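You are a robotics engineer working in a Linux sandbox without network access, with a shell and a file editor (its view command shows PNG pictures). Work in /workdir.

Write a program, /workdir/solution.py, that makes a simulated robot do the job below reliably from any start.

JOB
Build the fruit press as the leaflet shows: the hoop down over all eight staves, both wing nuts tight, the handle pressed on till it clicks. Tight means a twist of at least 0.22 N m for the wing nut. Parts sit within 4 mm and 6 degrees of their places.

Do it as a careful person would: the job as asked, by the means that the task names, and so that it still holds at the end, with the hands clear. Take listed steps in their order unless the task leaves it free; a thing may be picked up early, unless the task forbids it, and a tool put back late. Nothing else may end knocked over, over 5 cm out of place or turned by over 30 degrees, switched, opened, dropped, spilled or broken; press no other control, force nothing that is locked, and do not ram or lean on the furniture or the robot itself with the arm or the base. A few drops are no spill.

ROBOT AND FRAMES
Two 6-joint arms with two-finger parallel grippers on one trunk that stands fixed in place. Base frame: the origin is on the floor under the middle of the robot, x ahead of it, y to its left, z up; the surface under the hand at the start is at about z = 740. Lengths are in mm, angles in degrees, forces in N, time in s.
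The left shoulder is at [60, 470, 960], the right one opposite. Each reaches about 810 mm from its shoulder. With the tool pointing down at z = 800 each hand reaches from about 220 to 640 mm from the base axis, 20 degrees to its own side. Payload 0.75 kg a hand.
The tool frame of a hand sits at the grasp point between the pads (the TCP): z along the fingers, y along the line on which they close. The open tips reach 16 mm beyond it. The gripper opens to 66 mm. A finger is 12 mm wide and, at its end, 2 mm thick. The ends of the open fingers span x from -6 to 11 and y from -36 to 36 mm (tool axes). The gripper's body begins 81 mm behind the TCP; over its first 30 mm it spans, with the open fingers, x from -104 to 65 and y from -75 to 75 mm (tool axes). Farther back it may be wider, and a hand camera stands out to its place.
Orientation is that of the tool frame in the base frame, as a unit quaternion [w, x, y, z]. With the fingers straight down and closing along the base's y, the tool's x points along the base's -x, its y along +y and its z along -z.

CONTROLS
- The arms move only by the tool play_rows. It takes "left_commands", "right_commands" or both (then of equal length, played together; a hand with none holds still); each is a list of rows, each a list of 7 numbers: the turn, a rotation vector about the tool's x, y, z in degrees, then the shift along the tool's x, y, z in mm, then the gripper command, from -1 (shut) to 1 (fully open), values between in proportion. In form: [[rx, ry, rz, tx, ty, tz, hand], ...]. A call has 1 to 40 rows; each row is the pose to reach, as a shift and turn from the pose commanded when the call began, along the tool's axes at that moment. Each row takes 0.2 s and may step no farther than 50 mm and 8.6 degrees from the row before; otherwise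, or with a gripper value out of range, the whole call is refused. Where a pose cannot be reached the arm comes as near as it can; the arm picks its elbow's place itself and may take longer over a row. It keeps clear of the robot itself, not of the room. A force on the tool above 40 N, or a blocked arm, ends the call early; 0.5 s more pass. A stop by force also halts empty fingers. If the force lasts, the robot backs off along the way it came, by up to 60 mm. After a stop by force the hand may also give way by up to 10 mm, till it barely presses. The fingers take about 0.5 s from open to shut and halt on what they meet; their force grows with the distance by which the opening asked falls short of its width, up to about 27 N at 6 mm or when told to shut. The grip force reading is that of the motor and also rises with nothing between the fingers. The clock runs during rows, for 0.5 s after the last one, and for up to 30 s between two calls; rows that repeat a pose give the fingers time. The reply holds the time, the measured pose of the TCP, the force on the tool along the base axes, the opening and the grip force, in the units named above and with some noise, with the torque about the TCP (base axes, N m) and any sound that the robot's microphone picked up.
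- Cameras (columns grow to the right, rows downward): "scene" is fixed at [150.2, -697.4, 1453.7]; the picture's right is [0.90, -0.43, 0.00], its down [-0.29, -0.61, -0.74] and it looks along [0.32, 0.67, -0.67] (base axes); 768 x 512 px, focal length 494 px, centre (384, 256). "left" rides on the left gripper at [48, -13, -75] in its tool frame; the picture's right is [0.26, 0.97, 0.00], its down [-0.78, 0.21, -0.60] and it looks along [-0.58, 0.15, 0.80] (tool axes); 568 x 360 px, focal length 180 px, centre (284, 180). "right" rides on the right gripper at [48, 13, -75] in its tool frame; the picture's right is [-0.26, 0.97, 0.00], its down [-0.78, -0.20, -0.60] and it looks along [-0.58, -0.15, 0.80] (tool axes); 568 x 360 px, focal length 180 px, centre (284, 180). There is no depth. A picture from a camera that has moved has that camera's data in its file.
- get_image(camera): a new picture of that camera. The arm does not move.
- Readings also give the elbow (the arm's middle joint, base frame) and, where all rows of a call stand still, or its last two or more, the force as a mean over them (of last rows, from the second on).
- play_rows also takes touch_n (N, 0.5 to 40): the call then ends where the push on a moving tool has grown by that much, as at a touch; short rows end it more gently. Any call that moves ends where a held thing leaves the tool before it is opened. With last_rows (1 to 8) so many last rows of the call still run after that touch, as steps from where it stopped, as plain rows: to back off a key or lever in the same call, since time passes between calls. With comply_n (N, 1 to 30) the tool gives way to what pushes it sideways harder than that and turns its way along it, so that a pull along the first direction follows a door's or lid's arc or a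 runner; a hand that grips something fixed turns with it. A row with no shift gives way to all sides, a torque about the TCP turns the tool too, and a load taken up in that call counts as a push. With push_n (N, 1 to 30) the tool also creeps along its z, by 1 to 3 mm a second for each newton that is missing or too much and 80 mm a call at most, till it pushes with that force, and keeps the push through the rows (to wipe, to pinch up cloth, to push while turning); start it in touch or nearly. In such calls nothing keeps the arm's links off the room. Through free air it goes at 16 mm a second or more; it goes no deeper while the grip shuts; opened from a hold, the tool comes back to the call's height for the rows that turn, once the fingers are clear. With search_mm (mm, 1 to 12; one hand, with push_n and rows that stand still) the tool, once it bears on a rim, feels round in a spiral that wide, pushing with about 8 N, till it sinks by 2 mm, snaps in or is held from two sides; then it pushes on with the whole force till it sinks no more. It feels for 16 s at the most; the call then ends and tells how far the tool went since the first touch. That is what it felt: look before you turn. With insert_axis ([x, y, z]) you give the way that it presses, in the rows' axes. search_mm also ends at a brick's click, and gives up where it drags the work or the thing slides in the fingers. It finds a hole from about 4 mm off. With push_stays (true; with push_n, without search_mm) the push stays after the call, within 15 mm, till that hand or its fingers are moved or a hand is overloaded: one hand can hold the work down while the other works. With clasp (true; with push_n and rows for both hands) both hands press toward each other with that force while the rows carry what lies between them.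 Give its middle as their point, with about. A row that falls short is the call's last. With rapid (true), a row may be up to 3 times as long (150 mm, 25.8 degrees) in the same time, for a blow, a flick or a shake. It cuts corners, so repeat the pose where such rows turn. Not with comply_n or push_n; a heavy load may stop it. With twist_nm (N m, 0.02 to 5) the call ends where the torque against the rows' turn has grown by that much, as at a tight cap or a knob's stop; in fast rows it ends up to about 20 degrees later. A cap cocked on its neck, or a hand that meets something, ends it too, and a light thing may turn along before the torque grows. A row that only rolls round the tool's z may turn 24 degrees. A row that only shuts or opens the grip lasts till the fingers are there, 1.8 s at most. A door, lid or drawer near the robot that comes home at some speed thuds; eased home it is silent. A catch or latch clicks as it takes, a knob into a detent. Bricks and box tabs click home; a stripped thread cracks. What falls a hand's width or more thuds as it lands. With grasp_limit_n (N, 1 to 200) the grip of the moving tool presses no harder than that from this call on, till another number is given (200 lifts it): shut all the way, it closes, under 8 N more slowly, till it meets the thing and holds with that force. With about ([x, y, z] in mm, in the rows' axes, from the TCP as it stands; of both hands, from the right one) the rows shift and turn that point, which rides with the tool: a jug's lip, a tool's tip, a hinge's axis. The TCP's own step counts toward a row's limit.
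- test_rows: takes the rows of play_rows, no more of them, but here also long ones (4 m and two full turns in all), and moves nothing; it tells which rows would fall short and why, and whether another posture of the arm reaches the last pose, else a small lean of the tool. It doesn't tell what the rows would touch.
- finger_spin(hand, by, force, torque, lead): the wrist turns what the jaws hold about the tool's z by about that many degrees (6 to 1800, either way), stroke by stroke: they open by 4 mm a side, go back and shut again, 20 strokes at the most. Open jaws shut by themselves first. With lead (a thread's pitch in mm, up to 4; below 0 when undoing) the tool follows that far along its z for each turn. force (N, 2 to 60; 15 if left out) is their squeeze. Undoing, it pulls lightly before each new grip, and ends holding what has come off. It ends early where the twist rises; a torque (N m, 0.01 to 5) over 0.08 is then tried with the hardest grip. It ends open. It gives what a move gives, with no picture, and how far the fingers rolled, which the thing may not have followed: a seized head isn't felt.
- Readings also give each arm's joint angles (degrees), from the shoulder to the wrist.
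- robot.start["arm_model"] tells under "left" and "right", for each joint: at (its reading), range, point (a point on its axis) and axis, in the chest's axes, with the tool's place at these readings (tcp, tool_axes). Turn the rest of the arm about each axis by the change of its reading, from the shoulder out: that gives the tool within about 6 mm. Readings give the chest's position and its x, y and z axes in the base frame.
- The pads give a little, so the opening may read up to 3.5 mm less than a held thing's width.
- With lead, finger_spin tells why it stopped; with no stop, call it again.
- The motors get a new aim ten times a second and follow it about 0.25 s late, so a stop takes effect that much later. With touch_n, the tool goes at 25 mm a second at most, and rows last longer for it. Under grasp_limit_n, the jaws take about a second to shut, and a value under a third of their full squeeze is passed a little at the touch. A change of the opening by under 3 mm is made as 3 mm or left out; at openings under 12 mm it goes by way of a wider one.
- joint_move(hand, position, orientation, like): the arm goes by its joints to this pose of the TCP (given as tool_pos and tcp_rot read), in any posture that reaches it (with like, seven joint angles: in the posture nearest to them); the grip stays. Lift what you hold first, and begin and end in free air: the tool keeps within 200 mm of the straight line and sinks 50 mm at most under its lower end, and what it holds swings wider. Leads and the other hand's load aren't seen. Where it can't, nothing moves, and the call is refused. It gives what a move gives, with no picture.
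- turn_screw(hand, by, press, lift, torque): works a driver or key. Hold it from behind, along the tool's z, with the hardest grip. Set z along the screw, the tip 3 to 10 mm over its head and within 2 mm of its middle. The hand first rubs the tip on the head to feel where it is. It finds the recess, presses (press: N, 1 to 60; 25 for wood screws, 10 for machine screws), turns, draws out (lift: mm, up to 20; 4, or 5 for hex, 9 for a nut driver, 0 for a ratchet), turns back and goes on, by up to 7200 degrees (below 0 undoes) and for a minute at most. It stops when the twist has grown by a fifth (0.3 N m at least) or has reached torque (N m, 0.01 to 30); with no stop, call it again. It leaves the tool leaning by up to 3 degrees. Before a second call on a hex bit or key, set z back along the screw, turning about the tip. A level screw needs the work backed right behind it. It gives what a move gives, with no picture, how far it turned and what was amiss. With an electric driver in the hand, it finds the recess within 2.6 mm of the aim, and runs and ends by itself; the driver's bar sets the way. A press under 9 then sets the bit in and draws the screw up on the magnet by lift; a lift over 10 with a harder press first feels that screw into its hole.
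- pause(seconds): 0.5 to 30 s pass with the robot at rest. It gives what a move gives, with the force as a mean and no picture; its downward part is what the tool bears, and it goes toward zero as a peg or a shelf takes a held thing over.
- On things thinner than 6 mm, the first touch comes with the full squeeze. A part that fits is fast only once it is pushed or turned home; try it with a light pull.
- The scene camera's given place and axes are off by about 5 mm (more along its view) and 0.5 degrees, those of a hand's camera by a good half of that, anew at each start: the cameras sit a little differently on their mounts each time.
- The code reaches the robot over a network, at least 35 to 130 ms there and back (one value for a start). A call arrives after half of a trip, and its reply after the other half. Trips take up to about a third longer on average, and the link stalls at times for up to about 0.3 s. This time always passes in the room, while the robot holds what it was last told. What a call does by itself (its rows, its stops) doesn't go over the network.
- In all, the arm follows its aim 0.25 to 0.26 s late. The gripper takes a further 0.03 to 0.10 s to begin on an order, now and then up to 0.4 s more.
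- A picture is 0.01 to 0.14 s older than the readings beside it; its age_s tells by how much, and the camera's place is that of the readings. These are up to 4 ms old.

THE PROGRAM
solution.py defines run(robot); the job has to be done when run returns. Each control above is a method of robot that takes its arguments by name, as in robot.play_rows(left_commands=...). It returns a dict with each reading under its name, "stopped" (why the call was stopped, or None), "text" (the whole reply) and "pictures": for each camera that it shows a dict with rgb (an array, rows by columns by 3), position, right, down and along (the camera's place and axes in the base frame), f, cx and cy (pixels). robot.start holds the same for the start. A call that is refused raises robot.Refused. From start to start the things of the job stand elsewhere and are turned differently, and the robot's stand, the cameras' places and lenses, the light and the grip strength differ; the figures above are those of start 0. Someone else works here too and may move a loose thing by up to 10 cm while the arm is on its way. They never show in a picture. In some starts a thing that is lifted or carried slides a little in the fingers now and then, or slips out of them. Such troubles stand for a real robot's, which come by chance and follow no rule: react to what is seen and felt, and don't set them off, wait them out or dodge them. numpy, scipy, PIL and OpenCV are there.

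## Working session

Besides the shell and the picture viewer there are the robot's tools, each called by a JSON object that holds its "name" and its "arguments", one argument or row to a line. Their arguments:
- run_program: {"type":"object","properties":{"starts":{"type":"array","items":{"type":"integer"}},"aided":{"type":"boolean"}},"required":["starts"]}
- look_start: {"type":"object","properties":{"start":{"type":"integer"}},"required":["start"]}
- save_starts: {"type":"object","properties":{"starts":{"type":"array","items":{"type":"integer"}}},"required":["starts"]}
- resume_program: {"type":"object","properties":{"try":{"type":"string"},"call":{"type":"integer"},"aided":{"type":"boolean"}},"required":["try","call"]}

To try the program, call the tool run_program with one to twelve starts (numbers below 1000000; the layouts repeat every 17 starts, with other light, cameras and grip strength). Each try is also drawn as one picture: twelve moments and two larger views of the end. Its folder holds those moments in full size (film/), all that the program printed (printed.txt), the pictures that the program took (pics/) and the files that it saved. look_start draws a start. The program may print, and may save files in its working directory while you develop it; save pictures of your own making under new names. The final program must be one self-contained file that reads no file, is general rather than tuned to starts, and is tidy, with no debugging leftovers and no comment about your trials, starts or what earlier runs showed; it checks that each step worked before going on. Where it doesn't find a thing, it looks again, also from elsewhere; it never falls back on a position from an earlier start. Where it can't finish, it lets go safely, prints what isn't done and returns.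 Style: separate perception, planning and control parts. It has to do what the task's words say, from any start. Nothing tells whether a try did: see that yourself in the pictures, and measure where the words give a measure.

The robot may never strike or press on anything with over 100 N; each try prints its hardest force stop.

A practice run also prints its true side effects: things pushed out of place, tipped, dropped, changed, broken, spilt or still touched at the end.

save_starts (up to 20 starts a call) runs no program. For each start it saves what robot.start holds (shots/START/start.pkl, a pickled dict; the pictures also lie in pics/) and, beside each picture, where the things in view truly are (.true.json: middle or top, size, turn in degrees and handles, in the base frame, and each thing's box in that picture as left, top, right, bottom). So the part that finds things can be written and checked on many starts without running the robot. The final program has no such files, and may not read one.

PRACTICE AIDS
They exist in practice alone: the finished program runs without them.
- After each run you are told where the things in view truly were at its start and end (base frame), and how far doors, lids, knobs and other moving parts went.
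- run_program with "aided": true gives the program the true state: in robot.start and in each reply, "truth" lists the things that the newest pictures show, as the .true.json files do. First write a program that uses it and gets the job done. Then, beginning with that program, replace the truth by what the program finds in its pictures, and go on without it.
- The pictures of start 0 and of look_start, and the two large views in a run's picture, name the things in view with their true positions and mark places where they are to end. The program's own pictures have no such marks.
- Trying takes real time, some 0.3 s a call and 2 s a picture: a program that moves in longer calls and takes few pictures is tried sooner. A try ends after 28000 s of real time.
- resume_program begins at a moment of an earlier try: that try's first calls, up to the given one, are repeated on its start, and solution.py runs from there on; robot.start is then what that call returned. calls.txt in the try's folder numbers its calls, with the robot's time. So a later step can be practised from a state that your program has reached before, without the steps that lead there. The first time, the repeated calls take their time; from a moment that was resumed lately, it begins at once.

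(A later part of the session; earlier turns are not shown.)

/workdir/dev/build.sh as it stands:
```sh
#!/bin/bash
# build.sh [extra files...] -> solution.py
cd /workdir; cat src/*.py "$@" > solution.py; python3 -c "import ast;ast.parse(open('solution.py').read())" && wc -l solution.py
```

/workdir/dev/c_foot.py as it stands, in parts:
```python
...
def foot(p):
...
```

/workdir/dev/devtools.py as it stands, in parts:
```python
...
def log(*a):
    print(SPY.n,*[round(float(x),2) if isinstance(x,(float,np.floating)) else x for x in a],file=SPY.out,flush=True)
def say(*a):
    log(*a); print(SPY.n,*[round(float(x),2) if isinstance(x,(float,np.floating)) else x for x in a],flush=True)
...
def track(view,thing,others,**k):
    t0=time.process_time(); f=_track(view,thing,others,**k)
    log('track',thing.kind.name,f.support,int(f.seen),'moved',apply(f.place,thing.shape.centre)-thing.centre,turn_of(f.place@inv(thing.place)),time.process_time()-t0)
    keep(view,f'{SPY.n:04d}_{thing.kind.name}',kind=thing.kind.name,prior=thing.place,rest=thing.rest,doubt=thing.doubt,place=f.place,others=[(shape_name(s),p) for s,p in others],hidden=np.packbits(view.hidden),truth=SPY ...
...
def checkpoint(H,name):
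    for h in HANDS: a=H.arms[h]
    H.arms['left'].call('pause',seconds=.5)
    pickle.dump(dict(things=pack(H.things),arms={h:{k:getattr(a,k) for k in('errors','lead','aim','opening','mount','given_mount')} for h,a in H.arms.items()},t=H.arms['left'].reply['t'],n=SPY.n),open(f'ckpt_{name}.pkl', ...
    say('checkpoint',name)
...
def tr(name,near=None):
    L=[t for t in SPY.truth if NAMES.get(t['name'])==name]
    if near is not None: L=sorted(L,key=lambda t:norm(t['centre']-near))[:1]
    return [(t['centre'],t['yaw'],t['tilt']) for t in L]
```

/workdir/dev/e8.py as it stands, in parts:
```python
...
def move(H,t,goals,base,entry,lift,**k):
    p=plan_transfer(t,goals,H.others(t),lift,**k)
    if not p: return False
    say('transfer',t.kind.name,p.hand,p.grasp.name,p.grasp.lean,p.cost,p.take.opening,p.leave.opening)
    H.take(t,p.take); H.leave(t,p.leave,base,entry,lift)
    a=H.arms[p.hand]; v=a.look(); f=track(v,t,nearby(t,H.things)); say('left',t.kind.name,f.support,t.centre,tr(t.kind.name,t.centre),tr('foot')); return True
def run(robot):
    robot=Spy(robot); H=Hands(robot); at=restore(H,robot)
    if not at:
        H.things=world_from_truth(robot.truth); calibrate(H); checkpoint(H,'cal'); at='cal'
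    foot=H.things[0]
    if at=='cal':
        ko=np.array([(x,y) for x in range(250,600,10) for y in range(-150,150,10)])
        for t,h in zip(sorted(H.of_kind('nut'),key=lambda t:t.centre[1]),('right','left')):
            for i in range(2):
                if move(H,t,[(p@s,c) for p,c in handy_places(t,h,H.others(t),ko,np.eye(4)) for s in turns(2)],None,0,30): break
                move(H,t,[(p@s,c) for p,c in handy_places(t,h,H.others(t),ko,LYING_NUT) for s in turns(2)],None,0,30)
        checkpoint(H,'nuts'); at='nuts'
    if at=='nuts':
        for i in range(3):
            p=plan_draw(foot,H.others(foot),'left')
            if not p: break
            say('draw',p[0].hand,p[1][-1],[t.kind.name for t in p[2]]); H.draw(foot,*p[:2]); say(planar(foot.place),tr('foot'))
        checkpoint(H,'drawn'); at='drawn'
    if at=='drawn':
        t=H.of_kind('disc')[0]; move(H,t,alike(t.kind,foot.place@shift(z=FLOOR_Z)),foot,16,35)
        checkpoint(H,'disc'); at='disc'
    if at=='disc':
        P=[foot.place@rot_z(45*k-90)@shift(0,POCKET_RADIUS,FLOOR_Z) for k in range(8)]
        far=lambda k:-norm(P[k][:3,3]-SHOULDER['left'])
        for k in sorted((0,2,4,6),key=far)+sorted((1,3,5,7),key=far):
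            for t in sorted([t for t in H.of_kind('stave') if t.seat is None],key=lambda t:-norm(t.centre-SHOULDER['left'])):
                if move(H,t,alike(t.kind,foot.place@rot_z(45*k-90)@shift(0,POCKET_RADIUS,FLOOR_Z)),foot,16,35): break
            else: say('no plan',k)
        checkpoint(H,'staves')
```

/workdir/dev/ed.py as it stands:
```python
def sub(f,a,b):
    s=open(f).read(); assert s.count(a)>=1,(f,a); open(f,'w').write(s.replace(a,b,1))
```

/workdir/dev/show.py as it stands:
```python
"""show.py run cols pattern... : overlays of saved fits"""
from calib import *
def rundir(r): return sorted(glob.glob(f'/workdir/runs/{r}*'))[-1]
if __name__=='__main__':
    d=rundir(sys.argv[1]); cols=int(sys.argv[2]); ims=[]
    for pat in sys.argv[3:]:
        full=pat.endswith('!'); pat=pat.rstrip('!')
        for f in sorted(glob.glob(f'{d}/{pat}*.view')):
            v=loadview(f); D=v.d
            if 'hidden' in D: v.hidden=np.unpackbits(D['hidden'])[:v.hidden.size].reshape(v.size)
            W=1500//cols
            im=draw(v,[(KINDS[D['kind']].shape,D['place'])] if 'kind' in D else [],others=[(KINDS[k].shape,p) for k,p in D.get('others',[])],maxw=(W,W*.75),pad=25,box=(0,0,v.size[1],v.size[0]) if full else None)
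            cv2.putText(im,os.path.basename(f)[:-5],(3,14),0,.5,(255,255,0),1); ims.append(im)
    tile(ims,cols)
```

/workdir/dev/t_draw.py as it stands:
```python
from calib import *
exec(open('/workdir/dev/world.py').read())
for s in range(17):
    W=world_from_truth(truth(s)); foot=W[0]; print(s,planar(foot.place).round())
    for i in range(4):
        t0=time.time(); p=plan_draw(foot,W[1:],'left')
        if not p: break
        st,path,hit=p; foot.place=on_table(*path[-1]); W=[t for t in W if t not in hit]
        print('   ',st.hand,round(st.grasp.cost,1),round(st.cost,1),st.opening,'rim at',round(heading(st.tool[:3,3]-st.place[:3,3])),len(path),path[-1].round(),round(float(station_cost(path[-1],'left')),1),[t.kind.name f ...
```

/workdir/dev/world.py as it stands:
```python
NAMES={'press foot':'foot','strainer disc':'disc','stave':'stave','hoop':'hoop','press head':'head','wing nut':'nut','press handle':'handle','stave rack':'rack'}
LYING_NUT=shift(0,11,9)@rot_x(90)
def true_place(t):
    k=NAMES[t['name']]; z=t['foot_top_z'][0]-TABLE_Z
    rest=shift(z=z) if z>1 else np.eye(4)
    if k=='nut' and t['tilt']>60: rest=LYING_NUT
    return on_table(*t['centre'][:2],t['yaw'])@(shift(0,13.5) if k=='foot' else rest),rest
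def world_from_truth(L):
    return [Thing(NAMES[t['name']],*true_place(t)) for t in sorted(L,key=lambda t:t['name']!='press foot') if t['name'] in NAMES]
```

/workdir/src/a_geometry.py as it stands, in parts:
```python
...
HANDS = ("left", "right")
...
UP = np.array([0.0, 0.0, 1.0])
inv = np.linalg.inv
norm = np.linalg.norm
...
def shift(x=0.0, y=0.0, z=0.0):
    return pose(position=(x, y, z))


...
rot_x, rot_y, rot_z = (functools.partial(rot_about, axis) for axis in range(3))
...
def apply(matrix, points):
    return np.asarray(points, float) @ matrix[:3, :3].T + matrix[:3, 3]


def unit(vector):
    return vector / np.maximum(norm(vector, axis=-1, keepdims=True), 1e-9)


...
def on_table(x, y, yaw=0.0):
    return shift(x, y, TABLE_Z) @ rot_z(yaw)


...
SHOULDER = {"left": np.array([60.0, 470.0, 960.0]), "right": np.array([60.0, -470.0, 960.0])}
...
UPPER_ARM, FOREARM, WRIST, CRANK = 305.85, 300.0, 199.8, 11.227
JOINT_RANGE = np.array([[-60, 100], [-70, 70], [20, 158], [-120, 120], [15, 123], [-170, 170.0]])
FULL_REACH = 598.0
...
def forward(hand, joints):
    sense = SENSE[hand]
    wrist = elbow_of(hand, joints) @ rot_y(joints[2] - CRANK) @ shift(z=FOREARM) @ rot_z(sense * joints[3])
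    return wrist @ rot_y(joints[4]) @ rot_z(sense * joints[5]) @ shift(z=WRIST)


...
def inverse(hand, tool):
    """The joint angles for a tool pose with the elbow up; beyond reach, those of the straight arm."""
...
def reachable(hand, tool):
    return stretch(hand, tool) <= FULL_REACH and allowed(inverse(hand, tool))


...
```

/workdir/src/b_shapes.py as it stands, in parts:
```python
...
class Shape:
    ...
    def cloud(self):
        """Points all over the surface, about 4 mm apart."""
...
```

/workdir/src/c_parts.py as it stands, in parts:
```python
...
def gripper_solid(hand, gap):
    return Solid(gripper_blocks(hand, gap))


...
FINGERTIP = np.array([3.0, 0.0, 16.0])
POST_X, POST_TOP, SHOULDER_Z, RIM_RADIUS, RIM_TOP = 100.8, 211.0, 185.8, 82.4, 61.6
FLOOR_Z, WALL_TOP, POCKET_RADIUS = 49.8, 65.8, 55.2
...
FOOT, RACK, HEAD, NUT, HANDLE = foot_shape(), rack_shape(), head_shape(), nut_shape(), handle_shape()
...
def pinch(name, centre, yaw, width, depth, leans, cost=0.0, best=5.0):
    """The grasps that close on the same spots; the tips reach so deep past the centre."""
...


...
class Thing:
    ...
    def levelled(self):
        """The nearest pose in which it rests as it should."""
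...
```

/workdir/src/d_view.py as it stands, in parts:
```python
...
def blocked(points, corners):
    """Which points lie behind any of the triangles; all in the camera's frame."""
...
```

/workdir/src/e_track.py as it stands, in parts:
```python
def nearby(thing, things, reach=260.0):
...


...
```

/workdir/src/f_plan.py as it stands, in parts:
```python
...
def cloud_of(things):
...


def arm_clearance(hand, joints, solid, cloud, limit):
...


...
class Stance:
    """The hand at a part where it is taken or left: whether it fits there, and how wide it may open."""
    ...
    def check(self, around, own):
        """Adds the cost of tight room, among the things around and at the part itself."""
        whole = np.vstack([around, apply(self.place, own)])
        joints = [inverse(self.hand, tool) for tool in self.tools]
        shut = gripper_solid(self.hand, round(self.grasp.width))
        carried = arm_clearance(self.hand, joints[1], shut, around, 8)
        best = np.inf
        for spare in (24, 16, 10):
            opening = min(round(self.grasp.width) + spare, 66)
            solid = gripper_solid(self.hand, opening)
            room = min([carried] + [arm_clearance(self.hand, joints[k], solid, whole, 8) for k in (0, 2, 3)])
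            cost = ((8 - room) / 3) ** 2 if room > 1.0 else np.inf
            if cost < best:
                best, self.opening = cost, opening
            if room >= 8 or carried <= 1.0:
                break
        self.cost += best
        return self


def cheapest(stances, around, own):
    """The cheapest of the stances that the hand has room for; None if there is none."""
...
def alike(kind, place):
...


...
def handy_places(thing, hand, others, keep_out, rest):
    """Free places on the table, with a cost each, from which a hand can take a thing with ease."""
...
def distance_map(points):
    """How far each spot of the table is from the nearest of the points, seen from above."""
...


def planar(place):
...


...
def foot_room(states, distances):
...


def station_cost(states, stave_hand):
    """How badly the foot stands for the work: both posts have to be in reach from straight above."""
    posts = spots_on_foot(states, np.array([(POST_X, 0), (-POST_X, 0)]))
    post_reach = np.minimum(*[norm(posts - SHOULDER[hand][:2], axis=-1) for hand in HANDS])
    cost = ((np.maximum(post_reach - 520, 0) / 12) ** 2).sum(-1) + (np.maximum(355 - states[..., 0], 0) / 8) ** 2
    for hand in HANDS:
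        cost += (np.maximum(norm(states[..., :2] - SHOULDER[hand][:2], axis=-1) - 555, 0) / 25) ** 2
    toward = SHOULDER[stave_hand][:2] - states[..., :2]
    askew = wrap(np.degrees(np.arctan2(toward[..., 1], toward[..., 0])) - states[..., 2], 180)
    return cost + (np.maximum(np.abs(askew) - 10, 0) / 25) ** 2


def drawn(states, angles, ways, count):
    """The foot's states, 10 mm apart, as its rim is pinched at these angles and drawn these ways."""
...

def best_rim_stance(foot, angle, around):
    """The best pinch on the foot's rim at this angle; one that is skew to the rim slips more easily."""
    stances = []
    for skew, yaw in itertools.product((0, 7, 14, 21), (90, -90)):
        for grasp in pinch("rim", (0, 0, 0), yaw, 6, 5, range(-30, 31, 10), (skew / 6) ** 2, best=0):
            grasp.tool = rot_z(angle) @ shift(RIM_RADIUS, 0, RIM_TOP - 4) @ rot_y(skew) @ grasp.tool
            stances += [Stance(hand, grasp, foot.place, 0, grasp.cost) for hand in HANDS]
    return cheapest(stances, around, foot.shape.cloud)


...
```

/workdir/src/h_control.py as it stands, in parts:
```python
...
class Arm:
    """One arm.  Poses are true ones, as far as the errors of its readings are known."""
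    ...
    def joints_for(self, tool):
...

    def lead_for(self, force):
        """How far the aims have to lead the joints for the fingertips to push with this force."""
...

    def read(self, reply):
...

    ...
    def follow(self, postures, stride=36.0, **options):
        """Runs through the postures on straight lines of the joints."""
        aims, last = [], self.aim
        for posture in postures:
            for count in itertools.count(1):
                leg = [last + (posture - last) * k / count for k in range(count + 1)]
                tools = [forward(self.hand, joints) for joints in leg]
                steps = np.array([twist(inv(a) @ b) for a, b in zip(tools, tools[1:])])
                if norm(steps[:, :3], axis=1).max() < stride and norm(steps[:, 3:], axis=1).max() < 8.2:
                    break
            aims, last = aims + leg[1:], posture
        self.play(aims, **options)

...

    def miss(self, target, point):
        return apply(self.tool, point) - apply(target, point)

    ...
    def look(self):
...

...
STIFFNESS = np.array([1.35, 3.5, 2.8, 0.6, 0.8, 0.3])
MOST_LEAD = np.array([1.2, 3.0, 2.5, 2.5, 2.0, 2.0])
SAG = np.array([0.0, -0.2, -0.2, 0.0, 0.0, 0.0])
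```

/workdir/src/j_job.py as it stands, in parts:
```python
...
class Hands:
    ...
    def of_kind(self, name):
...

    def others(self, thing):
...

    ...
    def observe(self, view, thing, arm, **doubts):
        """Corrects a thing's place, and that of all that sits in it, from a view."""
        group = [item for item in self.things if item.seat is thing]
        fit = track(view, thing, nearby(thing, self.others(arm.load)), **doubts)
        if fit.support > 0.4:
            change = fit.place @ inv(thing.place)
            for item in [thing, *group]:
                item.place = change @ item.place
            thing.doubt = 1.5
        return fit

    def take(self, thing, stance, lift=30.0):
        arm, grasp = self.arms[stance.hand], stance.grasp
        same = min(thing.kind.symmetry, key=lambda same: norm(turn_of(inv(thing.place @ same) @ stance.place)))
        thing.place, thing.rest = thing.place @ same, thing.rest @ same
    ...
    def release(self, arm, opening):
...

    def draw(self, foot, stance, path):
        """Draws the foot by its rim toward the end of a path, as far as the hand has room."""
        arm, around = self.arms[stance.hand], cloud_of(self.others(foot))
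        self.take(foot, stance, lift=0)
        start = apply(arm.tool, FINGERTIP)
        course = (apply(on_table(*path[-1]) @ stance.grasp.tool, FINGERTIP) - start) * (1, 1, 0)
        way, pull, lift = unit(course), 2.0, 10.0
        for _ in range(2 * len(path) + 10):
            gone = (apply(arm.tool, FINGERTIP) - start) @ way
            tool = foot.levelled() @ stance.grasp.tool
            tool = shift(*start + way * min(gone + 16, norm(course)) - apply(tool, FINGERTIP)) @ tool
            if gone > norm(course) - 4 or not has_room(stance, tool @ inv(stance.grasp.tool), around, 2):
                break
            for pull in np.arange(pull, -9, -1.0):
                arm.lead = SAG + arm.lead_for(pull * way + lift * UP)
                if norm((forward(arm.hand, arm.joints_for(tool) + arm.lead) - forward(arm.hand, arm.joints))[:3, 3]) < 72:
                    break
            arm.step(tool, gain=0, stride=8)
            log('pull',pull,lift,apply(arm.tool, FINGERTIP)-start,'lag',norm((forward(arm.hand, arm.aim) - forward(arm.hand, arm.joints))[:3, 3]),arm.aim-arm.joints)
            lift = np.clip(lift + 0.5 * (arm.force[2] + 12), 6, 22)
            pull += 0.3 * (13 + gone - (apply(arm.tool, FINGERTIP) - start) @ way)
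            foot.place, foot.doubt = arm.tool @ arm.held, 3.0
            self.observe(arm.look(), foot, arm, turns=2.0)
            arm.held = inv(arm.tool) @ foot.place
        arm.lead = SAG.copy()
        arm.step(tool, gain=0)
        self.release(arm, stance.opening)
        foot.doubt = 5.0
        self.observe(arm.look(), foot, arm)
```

```bash
cd /workdir && grep -v track runs/019*/log.txt | cut -c1-150 | sed -n '6,70p'
```

```text
79   step to [514.9  23.6 791.2] miss [ 0.7 -1.1 -2.7] F [ 5.3 -4.9  3.8] gap 15.5
80   step to [514.9  23.6 791.2] miss [-0.1 -0.3 -2.6] F [-0.3  1.2  1.3] gap 16.2
81   step to [514.9  23.6 791.2] miss [-1.4  1.4 -2.4] F [-3.6  2.7 -0.4] gap 16.0
82   step to [514.9  23.6 791.2] miss [0.1 2.1 1.2] F [-6.3  6.2 -0.4] gap 15.8
83   step to [514.9  23.6 791.2] miss [2.5 1.3 4.8] F [-8.3  8.5  1.4] gap 15.8
86   step to [561.3 -29.1 738.8] miss [16.3 -0.1  3.5] F [ 22.  -16.6  -9.3] gap 8.2
86 pull 2.0 10.0 [-1.4  0.   0.7] lag 35.66 [ 1.7 -3.   0.5  0.4  0.8  0.5]
88   step to [558.2 -27.5 736.2] miss [14.6  0.5  3.5] F [17.8 -9.4 -9.3] gap 8.2
88 pull 5.48 11.35 [-4.4  0.3  1.2] lag 45.44 [ 2.8 -2.9  0.2  1.2  1.1  0.2]
90   step to [556.1 -27.1 736.4] miss [13.2  1.1  3.5] F [ 25.6 -13.2  -9.3] gap 8.2
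90 pull 8.46 12.7 [-8.6  0.7  1.5] lag 55.86 [ 3.9 -2.8 -0.1  1.4  1.4  0.1]
92   step to [553.5 -26.  736.7] miss [11.3  2.   3. ] F [ 24.8  -9.7 -10. ] gap 8.0
92 pull 11.05 14.05 [-14.3   0.9   1.8] lag 65.18 [ 4.8 -3.   0.2  1.7  1.1 -0.2]
94   step to [549.3 -25.3 737.2] miss [11.   2.3  3. ] F [23.4 -9.4 -9.1] gap 8.0
94 pull 11.16 15.05 [-20.    1.1   1.9] lag 66.67 [ 5.  -3.  -0.2  1.4  1.1 -0. ]
96   step to [544.4 -24.7 737.2] miss [13.1  2.7  3.4] F [ 24.3 -11.3 -11.3] gap 8.0
96 pull 10.25 16.5 [-23.7   1.2   2.3] lag 66.64 [ 4.8 -3.5  0.1  1.1  0.6  0. ]
98   step to [541.2 -24.1 737. ] miss [14.9  1.9  8.2] F [18.6 -6.3 -7.4] gap 6.9
98 pull 10.9 16.85 [-26.2  -0.    6.6] lag 66.69 [ 5.  -3.2  0.3  1.4  0.5 -0.5]
100    # play_rows ['stopped in row 1 (left hand): the held thing left the tool; the commanded pose is now the measured one']
```

```bash
cd /workdir && python3 - <<'E'
import sys; sys.path.insert(0,'dev')
from ed import sub
s=open('src/f_plan.py').read()
a=s.index('def best_rim_stance')
s=s[:a]+'''def best_rim_stance(foot, hand, angle, around):
    """The best pinch on the foot's rim at this angle; one that is skew to the rim slips more easily."""
    stances = []
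    for skew, yaw in itertools.product((0, 7, 14, 21), (90, -90)):
        for grasp in pinch("rim", (0, 0, 0), yaw, 6, 5, range(-30, 31, 10), (skew / 6) ** 2, best=0):
            grasp.tool = rot_z(angle) @ shift(RIM_RADIUS, 0, RIM_TOP - 4) @ rot_y(skew) @ grasp.tool
            stances.append(Stance(hand, grasp, foot.place, 0, grasp.cost))
    return cheapest(stances, around, foot.shape.cloud)


def has_room(stance, place, around, margin):
    tool = place @ stance.grasp.tool
    return reachable(stance.hand, shift(z=40) @ tool) and reachable(stance.hand, tool) and arm_clearance(
        stance.hand, inverse(stance.hand, tool), gripper_solid(stance.hand, stance.opening), around, 20) > margin


def too_soft(hand, paths, angles, ways):
    """Where a pull runs too far across the line to the shoulder: an arm is soft that way, the more so far out."""
    radial = np.radians(paths[..., 2] + angles[..., None])
    offsets = paths[..., 0] + 1j * paths[..., 1] + RIM_RADIUS * np.exp(1j * radial) - complex(*SHOULDER[hand][:2])
    across = np.abs(np.sin(np.angle(offsets) - np.radians(ways)[:, None]))
    return np.maximum.accumulate(across > (410 / np.abs(offsets)) ** 2, -1)


def plan_draw(foot, others, stave_hand):
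    """The best next pull on the foot: its stance, the states on the way, and the things that lie in it; or None."""
    angles, ways = np.arange(0, 360, 10.0), np.arange(0, 360, 4.0)
    fixed = cloud_of([thing for thing in others if thing.kind.name in ("rack", "stave")])
    paths = drawn(planar(foot.place), angles[:, None], ways, 30)
    cost = station_cost(paths, stave_hand)
    cost[cost > cost[0, 0, 0] - 1.5] = np.inf
    cost += 0.03 * np.arange(31)
    room = foot_room(paths, distance_map(fixed))
    cost[np.minimum.accumulate(room, -1) < min(25, room[0, 0, 0] - 2)] = np.inf
    touched = {}
    for thing in others:
        if thing.kind.name not in ("rack", "stave"):
            room = foot_room(paths, distance_map(apply(thing.place, thing.shape.cloud)))
            touched[thing] = np.minimum.accumulate(room, -1) < min(22, room[0, 0, 0] - 2)
            cost += touched[thing] * {"nut": 0.0, "disc": 0.3}.get(thing.kind.name, 4.0)
    cost = np.array([np.where(too_soft(hand, paths, angles[:, None], ways), np.inf, cost) for hand in HANDS])
    stances = {}
    while np.isfinite(cost.min()):
        side, row, way, count = np.unravel_index(cost.argmin(), cost.shape)
        if (side, row) not in stances:
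            stance = stances[side, row] = best_rim_stance(foot, HANDS[side], angles[row], fixed)
            cost[side, row] += 0.6 * max(stance.cost - 5, 0) if stance else np.inf
            continue
        stance, path = stances[side, row], paths[row, way, :count + 1]
        cramped = [k for k, state in enumerate(path) if not has_room(stance, on_table(*state), fixed, 10)]
        if not cramped:
            return stance, path, [thing for thing in touched if touched[thing][row, way, count]]
        cost[side, row, np.arange(way - 2, way + 3) % len(ways), cramped[0]:] = np.inf
    return None
'''
s=s.replace('''    cost = ((np.maximum(post_reach - 520, 0) / 12) ** 2).sum(-1) + (np.maximum(355 - states[..., 0], 0) / 8) ** 2
''','''    cost = softly(np.maximum(post_reach - 520, 0) / 12).sum(-1) + (np.maximum(355 - states[..., 0], 0) / 8) ** 2
''').replace('''cost += (np.maximum(norm(states[..., :2] - SHOULDER[hand][:2], axis=-1) - 555, 0) / 25) ** 2''','''cost += softly(np.maximum(norm(states[..., :2] - SHOULDER[hand][:2], axis=-1) - 555, 0) / 25)''').replace('''def station_cost(''','''def softly(excess):
    return np.where(excess < 1.5, excess ** 2, 3 * excess - 2.25)


def station_cost(''')
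open('src/f_plan.py','w').write(s)
s=open('src/j_job.py').read()
a=s.index('    def draw(')
s=s[:a]+'''    def draw(self, foot, stance, path):
        """Draws the foot by its rim toward the end of a path, as far as it and the hand have room."""
        arm, around = self.arms[stance.hand], cloud_of([thing for thing in self.others(foot) if thing.seat is not foot])
        distances = distance_map(around)
        self.take(foot, stance, lift=0)
        end = apply(on_table(*path[-1]) @ stance.grasp.tool, FINGERTIP)
        end[2] = apply(arm.tool, FINGERTIP)[2] - 1
        course, pull, stalls = unit(end - apply(arm.tool, FINGERTIP)), 6.0, 0
        least_room = min(foot_room(planar(foot.place), distances) - 4, 10)
        while stalls < 5 and foot_room(planar(foot.place), distances) > least_room:
            here, tool = apply(arm.tool, FINGERTIP), foot.levelled() @ stance.grasp.tool
            way, length = unit((end - here) * (1, 1, 0)), min((end - here) @ course, 15)
            tool = shift(*np.r_[(here + way * length)[:2], end[2]] - apply(tool, FINGERTIP)) @ tool
            if length < 4 or not has_room(stance, tool @ inv(stance.grasp.tool), around, 2):
                break
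            arm.haul(tool, pull * way + 4 * UP)
            advance = (apply(arm.tool, FINGERTIP) - here) @ way
            log('pull',pull,advance,apply(arm.tool, FINGERTIP)-end,'lag',norm((forward(arm.hand, arm.aim) - forward(arm.hand, arm.joints))[:3, 3]),arm.aim-arm.joints)
            pull, stalls = min(pull + 0.3 * (0.8 * length - advance), 24), stalls + (advance < 2)
            foot.place, foot.doubt = arm.tool @ arm.held, 3.0
            self.observe(arm.look(), foot, arm, turns=2.0)
            arm.held = inv(arm.tool) @ foot.place
        arm.haul(foot.levelled() @ stance.grasp.tool, np.zeros(3))
        self.release(arm, stance.opening)
        foot.doubt = 5.0
        self.observe(arm.look(), foot, arm)
'''
open('src/j_job.py','w').write(s)
sub('src/h_control.py','''    def miss(self''','''    def haul(self, target, force):
        """Goes slowly to a pose against a force.  The aim must not lead too far, or the arm counts as blocked."""
        inward = unit((SHOULDER[self.hand] - target[:3, 3]) * (1, 1, 0))
        across = np.cross(UP, inward) * (force @ np.cross(UP, inward))
        for share in np.linspace(0, 1, 11):
            self.lead = SAG + self.lead_for(force - share * across + share * norm(across) * 0.3 * inward)
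            aim = self.joints_for(target) + self.lead
            if norm((forward(self.hand, aim) - forward(self.hand, self.joints))[:3, 3]) < MOST_LAG:
                break
        self.follow([aim], stride=5)

    def miss(self''')
sub('src/h_control.py','MOST_LEAD = ','MOST_LAG = 74.0\nMOST_LEAD = ')
E
cd dev; timeout 500 python3 -u t_draw.py; cd ..
```

```text
0 [527. -43.  98.]
    left 1.5 6.2 16 rim at 149 18 [375.  32. 103.] 2.7 ['disc', 'nut'] 1.1
    right 1.4 4.8 16 rim at -155 5 [355.   5. 110.] 0.0 [] 0.9
1 [454.  -5. -79.]
    left 0.0 5.4 16 rim at 153 12 [353.  37. -75.] 1.7 [] 2.2
    left 1.5 5.1 16 rim at -129 5 [355.   6. -67.] 0.0 ['nut'] 7.6
2 [454. -38. -90.]
    right 5.4 11.9 16 rim at 148 13 [360. -62. -66.] 4.4 ['nut'] 3.8
    left 1.4 4.6 16 rim at 166 5 [353. -36. -76.] 1.5 [] 6.9
3 [469.  -7. -86.]
    right 1.5 6.5 16 rim at -147 13 [360. -50. -94.] 4.1 ['disc', 'nut'] 3.2
    right 1.4 4.6 16 rim at -42 6 [358. -15. -82.] 0.6 [] 1.6
4 [508.  -9. -92.]
    left 1.5 6.4 16 rim at 149 18 [354.  57. -85.] 4.3 ['nut'] 2.5
    left 0.2 5.2 16 rim at 148 10 [358.  -1. -61.] 0.0 [] 7.0
5 [ 630. -114.  -81.]
    right 2.0 6.7 16 rim at 154 31 [ 354. -147.  -45.] 13.3 ['disc', 'nut'] 1.7
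    right 0.0 5.1 16 rim at -97 14 [354. -20. -54.] 0.5 [] 1.0
6 [519. -57. 101.]
    right 0.2 6.7 16 rim at 154 20 [356. -91. 132.] 7.3 ['disc', 'nut'] 1.2
    right 1.4 4.8 16 rim at -150 11 [352. -29. 105.] 1.1 [] 0.6
7 [507. -57. -85.]
    left 1.5 6.0 16 rim at 146 18 [361.  28. -81.] 1.5 ['nut'] 1.2
8 [ 443.  -85. -170.]
    right 1.4 4.8 16 rim at -68 16 [ 351.  -85. -211.] 7.2 ['nut', 'nut'] 1.0
    right 1.4 4.8 16 rim at -133 10 [356. -20. 127.] 0.5 [] 1.5
9 [508. -52. -94.]
    right 1.5 6.5 16 rim at -155 19 [ 349. -135.  -93.] 12.9 ['disc', 'nut'] 3.0
    right 1.5 6.1 16 rim at -49 14 [352. -46. -60.] 2.4 ['nut'] 7.0
    left 1.4 4.8 16 rim at 68 5 [356.  -8. -56.] 0.1 [] 1.6
10 [499. -38. -87.]
    right 12.4 17.6 16 rim at 152 18 [354. -69. -59.] 4.8 ['disc', 'nut'] 3.1
    right 0.0 5.1 16 rim at -111 8 [356.  -6. -70.] 0.1 [] 2.6
11 [536.  -9.  37.]
    right 1.5 7.1 16 rim at -82 27 [355. -90. -20.] 8.8 ['disc', 'nut'] 1.4
    right 0.2 5.2 16 rim at -146 15 [362.  -3. -58.] 0.1 [] 3.3
12 [568. -78. 102.]
    right 1.5 6.2 16 rim at 155 25 [ 352. -114.  135.] 9.8 ['disc', 'nut'] 1.1
    right 0.0 5.1 16 rim at -97 11 [351. -16. 128.] 0.4 ['nut'] 2.5
13 [578. -31. -90.]
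    right 1.5 6.9 16 rim at -151 26 [ 353. -138.  -94.] 13.2 ['disc', 'nut'] 2.2
    right 1.5 6.1 16 rim at -51 14 [355. -48. -62.] 2.7 ['nut'] 7.9
    left 1.4 4.8 16 rim at 66 6 [354.  -3. -54.] 0.1 [] 4.9
14 [508. -60.  69.]
    left 1.5 7.3 16 rim at 146 15 [386.   7.  71.] 4.2 ['disc', 'nut'] 0.7
    right 1.5 5.4 16 rim at 150 7 [355. -16.  86.] 1.3 [] 1.0
15 [ 598. -108. -113.]
    right 1.5 6.5 16 rim at -174 26 [ 353. -155. -109.] 16.1 ['disc', 'nut'] 1.9
    right 1.5 4.6 16 rim at -56 16 [355. -47. -73.] 2.6 ['nut'] 0.5
16 [523. -18. -84.]
    left 1.4 5.0 16 rim at 148 20 [351.  58. -75.] 5.4 ['nut', 'nut'] 2.5
    left 1.5 5.1 16 rim at -129 7 [354.  10. -63.] 0.1 [] 4.2
```

```bash
cd /workdir && python3 - <<'E'
s=open('dev/e8.py').read()
a=s.index("    if at=='nuts':"); b=s.index("    if at=='disc':")
s=s[:a]+'''    if at=='nuts':
        t=H.of_kind('disc')[0]; move(H,t,alike(t.kind,foot.place@shift(z=FLOOR_Z)),foot,16,35)
        checkpoint(H,'disc'); at='disc'
    if at=='disc':
        for i in range(5):
            p=plan_draw(foot,[t for t in H.others(foot) if t.seat is not foot],'left')
            if not p: break
            say('draw',p[0].hand,p[1][-1],[t.kind.name for t in p[2]]); H.draw(foot,*p[:2]); say(planar(foot.place),tr('foot'))
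        checkpoint(H,'drawn'); at='drawn'
'''+s[b:].replace("at=='disc'","at=='drawn'")
open('dev/e8.py','w').write(s)
import sys; sys.path.insert(0,'dev')
from ed import sub
sub('src/j_job.py','''            foot.place, foot.doubt = arm.tool @ arm.held, 3.0
''','''            self.relocate(foot, arm.tool @ arm.held, 3.0)
''')
sub('src/j_job.py','''        group = [item for item in self.things if item.seat is thing]
        fit = track(view, thing, nearby(thing, self.others(arm.load)), **doubts)
        if fit.support > 0.4:
            change = fit.place @ inv(thing.place)
            for item in [thing, *group]:
                item.place = change @ item.place
            thing.doubt = 1.5
        return fit
''','''        fit = track(view, thing, nearby(thing, self.others(arm.load)), **doubts)
        if fit.support > 0.4:
            self.relocate(thing, fit.place, 1.5)
        return fit

    def relocate(self, thing, place, doubt):
        change = place @ inv(thing.place)
        for item in [thing, *[item for item in self.things if item.seat is thing]]:
            item.place = change @ item.place
        thing.doubt = doubt
''')
E
dev/build.sh dev/devtools.py dev/e8.py
```

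```text
1458 solution.py
```

{"name": "resume_program", "arguments": {
  "try": "014_start13",
  "call": 72,
  "aided": true
}}

```text
start 13: the program crashed; ended at 133 s after 20 calls; force stops 0; side effects: fp strainer is still touched; picture: runs/020_start13/film.png
truly, at the start (base frame, mm): press foot middle [565.0, -31.0, 845.0], turned -90.0 degrees; strainer disc middle [388.0, -223.0, 753.0], turned -101.0 degrees; stave middle [436.0, 231.0, 802.0], turned -98.0 degrees; stave middle [486.0, 224.0, 802.0], turned -98.0 degrees; stave middle [536.0, 217.0, 802.0], turned -98.0 degrees; stave middle [585.0, 210.0, 802.0], turned -98.0 degrees; stave middle [427.0, 162.0, 802.0], turned -98.0 degrees; stave middle [476.0, 155.0, 802.0], turned -98.0 degrees; stave middle [526.0, 148.0, 802.0], turned -98.0 degrees; stave middle [575.0, 141.0, 802.0], turned -98.0 degrees; hoop middle [402.0, -378.0, 749.0], turned 178.0 degrees; press head middle [647.0, -346.0, 800.0], turned -81.0 degrees; wing nut middle [302.0, -81.0, 749.0], turned -2.0 degrees; wing nut middle [315.0, 42.0, 749.0], turned 147.0 degrees; press handle middle [743.0, 227.0, 751.0], turned -88.0 degrees; stave rack middle [506.0, 186.0, 753.0], turned -98.0 degrees
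truly, at the end (base frame, mm): press foot middle [565.0, -31.0, 845.0], turned -90.0 degrees; strainer disc middle [570.0, -42.0, 817.0], turned 154.0 degrees; stave middle [536.0, 217.0, 802.0], turned -98.0 degrees; stave middle [585.0, 210.0, 802.0], turned -98.0 degrees; stave middle [427.0, 162.0, 802.0], turned -98.0 degrees; stave middle [476.0, 155.0, 802.0], turned -98.0 degrees; stave middle [526.0, 148.0, 802.0], turned -98.0 degrees; stave middle [575.0, 141.0, 802.0], turned -98.0 degrees; hoop middle [402.0, -378.0, 749.0], turned 178.0 degrees; press head middle [647.0, -346.0, 800.0], turned -81.0 degrees; wing nut middle [304.0, -279.0, 751.0], turned -52.0 degrees; wing nut middle [405.0, 359.0, 751.0], turned -108.0 degrees; press handle middle [743.0, 227.0, 751.0], turned -88.0 degrees; stave rack middle [506.0, 186.0, 753.0], turned -98.0 degrees; leaflet middle [848.0, -74.0, 873.0], turned -84.0 degrees
72 restored /workdir/runs/014_start13/ckpt_nuts.pkl
72 transfer disc right knob 30 6.89 24 38
Traceback (most recent call last):
  File "solution.py", line 1443, in run
    t=H.of_kind('disc')[0]; move(H,t,alike(t.kind,foot.place@shift(z=FLOOR_Z)),foot,16,35)
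                            ~~~~^^^^^^^^^^^^^^^^^^^^^^^^^^^^^^^^^^^^^^^^^^^^^^^^^^^^^^^^^^
  File "solution.py", line 1428, in move
    H.take(t,p.take); H.leave(t,p.leave,base,entry,lift)
                      ~~~~~~~^^^^^^^^^^^^^^^^^^^^^^^^^^^
  File "solution.py", line 1300, in leave
    hover(entry + 4, across=0.9, upward=2.5, tries=4)
    ~~~~~^^^^^^^^^^^^^^^^^^^^^^^^^^^^^^^^^^^^^^^^^^^^
  File "solution.py", line 1293, in hover
    arm.settle(shift(z=height) @ goal() @ inv(arm.held), apply(arm.held, point), **limits)
    ~~~~~~~~~~^^^^^^^^^^^^^^^^^^^^^^^^^^^^^^^^^^^^^^^^^^^^^^^^^^^^^^^^^^^^^^^^^^^^^^^^^^^^
  File "solution.py", line 1120, in settle
    self.step(target)
    ~~~~~~~~~^^^^^^^^
  File "solution.py", line 1390, in step
    _step(self,target,*a,**k)
    ~~~~~^^^^^^^^^^^^^^^^^^^^
  File "solution.py", line 1100, in step
    self.follow([np.maximum(aim, (-999, -999, CRANK + 6, -999, 5, -999)) for aim in line], stride, **options)
    ~~~~~~~~~~~^^^^^^^^^^^^^^^^^^^^^^^^^^^^^^^^^^^^^^^^^^^^^^^^^^^^^^^^^^^^^^^^^^^^^^^^^^^^^^^^^^^^^^^^^^^^^^
  File "solution.py", line 1093, in follow
    self.play(aims, **options)
    ~~~~~~~~~^^^^^^^^^^^^^^^^^
  File "solution.py", line 1079, in play
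    raise Stopped(reply["stopped"] or "a pose was out of reach")
<run_path>.Stopped: a pose was out of reach
```

```bash
cd /workdir && cut -c1-400 runs/020*/log.txt
```

```text
72 restored /workdir/runs/014_start13/ckpt_nuts.pkl
72 transfer disc right knob 30 6.89 24 38
75 track disc 0.58 190 moved [ 3.5 -2.   1.6] [0.1 0.3 0.2] 0.07
76   step to [ 397.6 -230.3  772.4] miss [ 3.2 -0.3 -1.2] F [-0.7 -0.8  1.6] gap 24.6
77   step to [ 397.6 -230.3  772.4] miss [ 3.2  0.3 -1.4] F [ 0.9 -0.3  0.3] gap 24.6
78 track disc 0.63 166 moved [-2.4  1.1  0.9] [-0.3  0.1 -0.3] 0.04
79   step to [ 389.5 -224.2  760.3] miss [1.  0.8 1.9] F [1.  0.4 1.8] gap 24.6
80   step to [ 385.7 -221.   751.7] miss [-0.1  0.   1.4] F [ 0.7 -0.2  3. ] gap 24.6
83   step to [ 389.  -224.   772.5] miss [-0.6 -0.5 -6.8] F [ 4.4  1.3 -4.1] gap 14.9
85 held disc 0.64 140 [ 1.  -0.1 -2.   0.4 -4.  -0.3]
85 track foot 0.7 782 moved [-1.2  0.3 -0.6] [0.1 0.3 0.1] 0.06
86   step to [577.4 -33.2 813.1] miss [-2.8  1.7 -4.1] F [-4.3 -2.4 -0.2] gap 14.9
87   step to [577.4 -33.2 813.1] miss [-0.2  2.4 -1.3] F [ 3.   2.5 -0.2] gap 14.9
88   step to [577.4 -33.2 813.1] miss [ -1.7  -1.1 -10.5] F [ 7.6  7.3 -2. ] gap 14.9
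89   step to [577.4 -33.2 813.1] miss [-0.9 -1.5 -7.3] F [10.7  9.6 -2.1] gap 14.9
90 held disc 0.67 146 [ 1.2 -0.1 -2.3 -0.1 -8.4 -0.1]
90 track foot 0.68 834 moved [-0.8 -0.8 -0.7] [ 0. -0.  0.] 0.07
91   step to [576.6 -34.  808.5] miss [ -9.4 -10.7  -1. ] F [-8.  -6.2  6.2] gap 14.9
92    # play_rows ['right hand out of reach, approached as far as the arm can: row 3 (row 3: joint 2 at its end (1 is at the shoulder); short by 11.0 mm and 2.0 degrees)']
```

```bash
cd /workdir && python3 - <<'E'
import sys; sys.path.insert(0,'dev')
from ed import sub
sub('src/a_geometry.py','[-70, 70]','[-70, 68]')
sub('src/h_control.py','self.follow([np.maximum(aim, (-999, -999, CRANK + 6, -999, 5, -999)) for aim in line], stride, **options)','self.follow(line, stride, **options)')
sub('src/h_control.py','''        for posture in postures:
            for count''','''        for posture in np.clip(postures, *AIM_RANGE.T):
            for count''')
sub('src/h_control.py','MOST_LAG = ','AIM_RANGE = np.array([[-70, 110], [-75, 69.7], [CRANK + 6, 170], [-130, 130], [5, 125.5], [-174, 174]])\nMOST_LAG = ')
s=open('dev/e8.py').read()
a=s.index("    if at=='nuts':"); b=s.index("    if at=='drawn':")
s=s[:a]+'''    if at=='nuts':
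        for i in range(6):
            p=plan_draw(foot,[t for t in H.others(foot) if t.seat is not foot],'left')
            if not p: break
            say('draw',p[0].hand,p[1][-1],[t.kind.name for t in p[2]])
            for t in p[2]:
                ko=np.vstack([apply(on_table(*st),FOOT.cloud[::5])[:,:2] for st in [*p[1],(355,-20,115)]])
                move(H,t,[(q@s,c) for q,c in handy_places(t,'right',H.others(t),ko,np.eye(4))[::5] for s in t.kind.symmetry],None,0,30)
            if not p[2]: H.draw(foot,*p[:2]); say(planar(foot.place),tr('foot'))
        checkpoint(H,'drawn'); at='drawn'
    if at=='drawn':
        t=H.of_kind('disc')[0]; move(H,t,alike(t.kind,foot.place@shift(z=FLOOR_Z)),foot,16,35)
        checkpoint(H,'disc'); at='disc'
'''+s[b:].replace("at=='drawn'","at=='disc'")
open('dev/e8.py','w').write(s)
open('dev/devtools.py','a').write('''
_play=Arm.play
def play(self,aims,**k):
    q0=self.joints
    try: _play(self,aims,**k)
    finally:
        with open('servo.txt','a') as f: print(SPY.n,HANDS.index(self.hand),len(aims),int(self.load is not None),*np.r_[q0,aims[-1],self.joints,self.force].round(3),file=f)
Arm.play=play
''')
E
dev/build.sh dev/devtools.py dev/e8.py
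```

```text
1471 solution.py
```

{"name": "resume_program", "arguments": {
  "try": "014_start13",
  "call": 72,
  "aided": true
}}

```text
start 13: the program crashed; ended at 169 s after 59 calls; force stops 0; side effects: none; picture: runs/021_start13/film.png
truly, at the start (base frame, mm): press foot middle [565.0, -31.0, 845.0], turned -90.0 degrees; strainer disc middle [388.0, -223.0, 753.0], turned -101.0 degrees; stave middle [436.0, 231.0, 802.0], turned -98.0 degrees; stave middle [486.0, 224.0, 802.0], turned -98.0 degrees; stave middle [536.0, 217.0, 802.0], turned -98.0 degrees; stave middle [585.0, 210.0, 802.0], turned -98.0 degrees; stave middle [427.0, 162.0, 802.0], turned -98.0 degrees; stave middle [476.0, 155.0, 802.0], turned -98.0 degrees; stave middle [526.0, 148.0, 802.0], turned -98.0 degrees; stave middle [575.0, 141.0, 802.0], turned -98.0 degrees; hoop middle [402.0, -378.0, 749.0], turned 178.0 degrees; press head middle [647.0, -346.0, 800.0], turned -81.0 degrees; wing nut middle [302.0, -81.0, 749.0], turned -2.0 degrees; wing nut middle [315.0, 42.0, 749.0], turned 147.0 degrees; press handle middle [743.0, 227.0, 751.0], turned -88.0 degrees; stave rack middle [506.0, 186.0, 753.0], turned -98.0 degrees
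truly, at the end (base frame, mm): press foot middle [530.0, -55.0, 845.0], turned -92.0 degrees; strainer disc middle [523.0, -501.0, 753.0], turned -107.0 degrees; stave middle [486.0, 224.0, 802.0], turned -98.0 degrees; stave middle [536.0, 217.0, 802.0], turned -98.0 degrees; stave middle [585.0, 210.0, 802.0], turned -98.0 degrees; stave middle [526.0, 148.0, 802.0], turned -98.0 degrees; stave middle [575.0, 141.0, 802.0], turned -98.0 degrees; hoop middle [402.0, -378.0, 749.0], turned 178.0 degrees; press head middle [647.0, -346.0, 800.0], turned -81.0 degrees; wing nut middle [304.0, -279.0, 751.0], turned -52.0 degrees; wing nut middle [405.0, 359.0, 751.0], turned -108.0 degrees; press handle middle [743.0, 227.0, 751.0], turned -88.0 degrees; stave rack middle [506.0, 186.0, 753.0], turned -98.0 degrees; leaflet middle [848.0, -74.0, 873.0], turned -84.0 degrees
72 restored /workdir/runs/014_start13/ckpt_nuts.pkl
72 draw right [ 353.5 -141.   -94.2] ['disc']
72 transfer disc right knob 0 2.99 38 38
104 left disc 0.78 [ 520. -500.  753.] [([523.0, -501.0, 753.0], -107.0, 0)] [([565.0, -31.0, 845.0], -90.0, 0)]
104 draw right [ 353.5 -141.   -94.2] []
Traceback (most recent call last):
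  File "solution.py", line 1459, in run
    if not p[2]: H.draw(foot,*p[:2]); say(planar(foot.place),tr('foot'))
                 ~~~~~~^^^^^^^^^^^^^
  File "solution.py", line 1338, in draw
    arm.haul(tool, pull * way + 4 * UP)
    ~~~~~~~~^^^^^^^^^^^^^^^^^^^^^^^^^^^
  File "solution.py", line 1112, in haul
    self.follow([aim], stride=5)
    ~~~~~~~~~~~^^^^^^^^^^^^^^^^^
  File "solution.py", line 1093, in follow
    self.play(aims, **options)
    ~~~~~~~~~^^^^^^^^^^^^^^^^^
  File "solution.py", line 1414, in play
    try: _play(self,aims,**k)
         ~~~~~^^^^^^^^^^^^^^^
  File "solution.py", line 1079, in play
    raise Stopped(reply["stopped"] or "a pose was out of reach")
<run_path>.Stopped: stopped in row 2 (right hand): the held thing left the tool; the commanded pose is now the measured one
```

```bash
cd /workdir && sed -n '/^104 draw/,$p' runs/021*/log.txt | cut -c1-160; cd dev; python3 show.py 021 2 0109! 0116! 0124! 0128! 0130!
```

```text
104 draw right [ 353.5 -141.   -94.2] []
107 track foot 0.73 1245 moved [ 1.5  0.4 -1. ] [ 0.1  0.3 -0.1] 0.09
108   step to [508.7 -78.8 816.3] miss [-1.4 -3.6 -4.5] F [-7.1 -6.6  0.4] gap 16.0
109   step to [508.7 -78.8 816.3] miss [-1.  -1.  -3.8] F [-5.6 -3.8  0.1] gap 16.0
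110 track foot 0.75 1121 moved [-0.2 -0.3  0.8] [0.1 0.2 0.2] 0.05
111   step to [508.6 -76.1 802.6] miss [ 0.8 -1.3  0.4] F [-5.8 -4.1  1. ] gap 16.0
112   step to [508.7 -74.  792.9] miss [ 1.2 -1.   3.7] F [-9.3 -8.7  5. ] gap 15.3
113   step to [508.7 -74.  792.9] miss [ 1.7 -0.8  3.7] F [-6.9 -7.7  7.2] gap 14.7
114   step to [508.7 -74.  792.9] miss [ 1.7 -0.8  3.7] F [-3.9 -4.9  8.4] gap 14.7
115   step to [508.7 -74.  792.9] miss [ 1.9 -0.8  3.6] F [-10.2 -10.8  10.7] gap 14.5
116   step to [508.7 -74.  792.9] miss [ 1.9 -0.7  3.7] F [ -9.6 -10.9  14. ] gap 14.5
119 pull 6.0 4.47 [225.4  97.3   2.7] lag 19.77 [ 1.2 -1.2  1.4  0.5  2.5  0.4]
120 track foot 0.73 936 moved [ 2.1  1.7 -4.6] [-1.5  2.   0.1] 0.05
121 pull 8.26 5.61 [221.9  95.3   3.3] lag 23.5 [ 1.5 -1.   1.7  0.4  2.6  0.6]
122 track foot 0.73 940 moved [ 1.2  0.2 -0.4] [ 0.1 -0.3 -0.3] 0.07
123 pull 10.18 8.72 [215.3  91.8   5.1] lag 25.65 [ 1.6 -0.4  1.3  0.7  2.7  0.6]
124 track foot 0.73 947 moved [ 1.3 -0.1 -1.2] [ 0.5 -0.3 -0.2] 0.06
125 pull 11.16 7.64 [209.8  88.8   5.8] lag 29.31 [ 1.9 -0.8  2.6  0.7  1.9  0.8]
126 track foot 0.73 947 moved [ 0.7 -0.  -0.3] [ 0.3 -0.4 -0.2] 0.07
127 pull 12.47 9.52 [202.1  84.8   6.5] lag 31.35 [ 2.1 -0.1  1.5  0.6  3.   0.9]
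128 track foot 0.73 951 moved [ 1.3  0.7 -0.9] [-0.1  0.1 -0.1] 0.06
129 pull 13.21 8.8 [195.4  81.3   7.5] lag 34.26 [ 2.3 -0.1  2.   0.4  2.8  1.2]
130 track foot 0.72 956 moved [ 1.2  0.9 -0.9] [ 0.  -0.2  0. ] 0.06
131    # play_rows ['stopped in row 2 (right hand): the held thing left the tool; the commanded pose is now the measured one']
```

View /workdir/v/a.png

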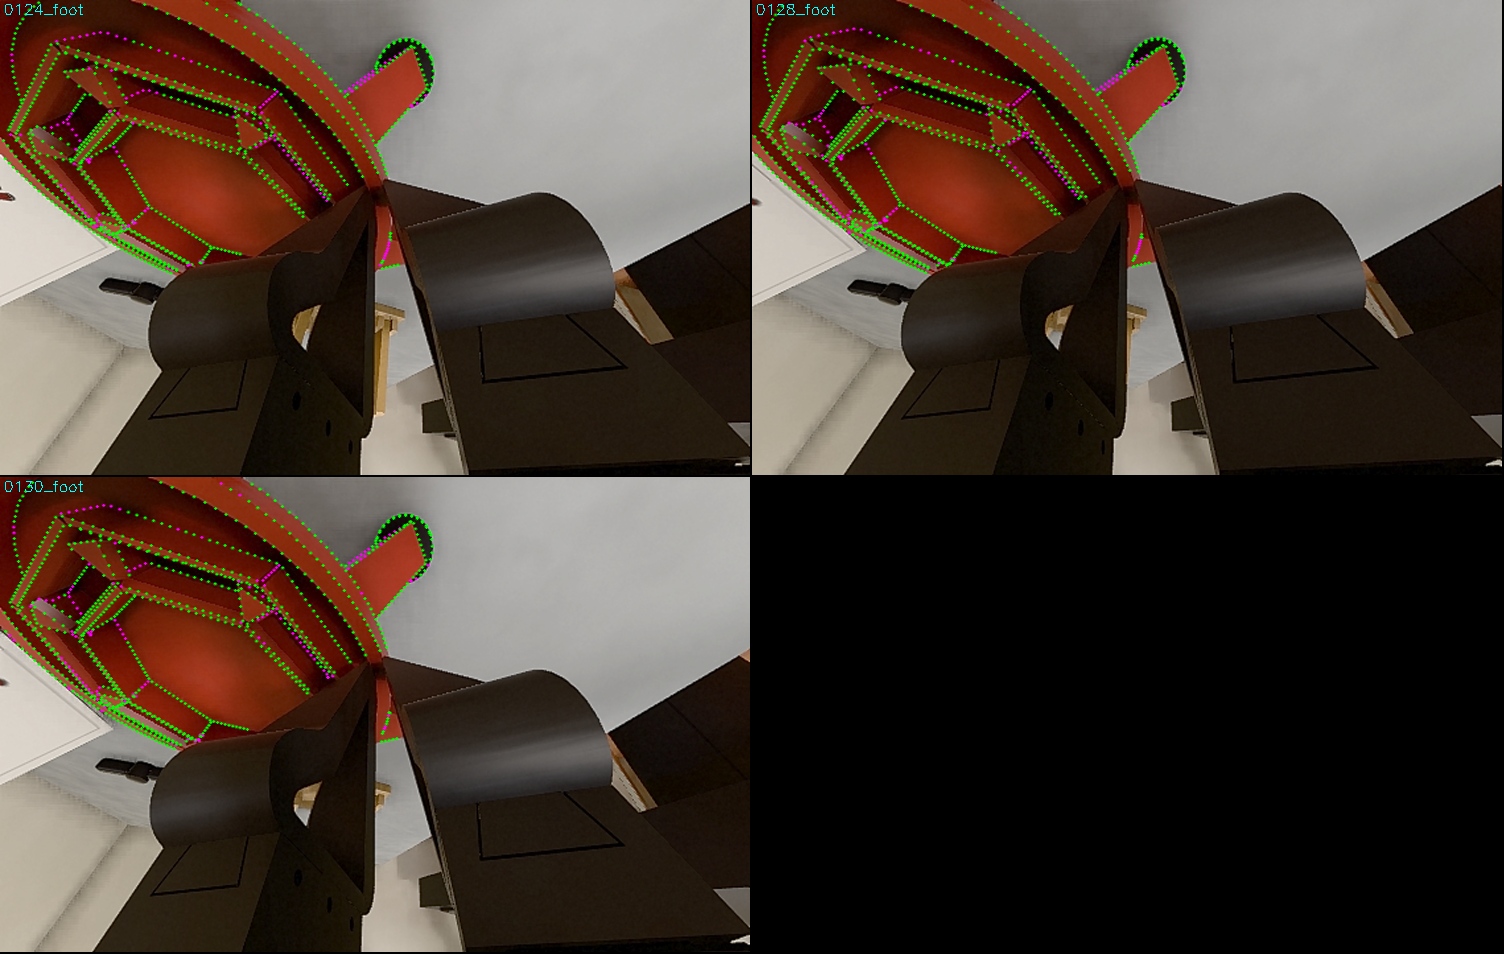

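```bash
cd /workdir && python3 - <<'E'
import sys; sys.path.insert(0,'dev')
from ed import sub
f='src/j_job.py'
sub(f,"end[2] = apply(arm.tool, FINGERTIP)[2] - 1","end[2] = apply(arm.tool, FINGERTIP)[2]")
sub(f,"course, pull, stalls = unit(end - apply(arm.tool, FINGERTIP)), 6.0, 0","course, pull, press, stalls = unit(end - apply(arm.tool, FINGERTIP)), 10.0, 1.0, 0")
sub(f,"pull * way + 4 * UP","pull * way - press * UP")
sub(f,"log('pull',pull,","press = np.clip(press + apply(arm.tool, FINGERTIP)[2] - end[2], -1, 9)\n            log('pull',pull,press,arm.force,")
sub('src/f_plan.py',"for spare in (24, 16, 10):","for spare in (24, 16, 10, 7):")
E
dev/build.sh dev/devtools.py dev/e8.py
```

```text
1472 solution.py
```

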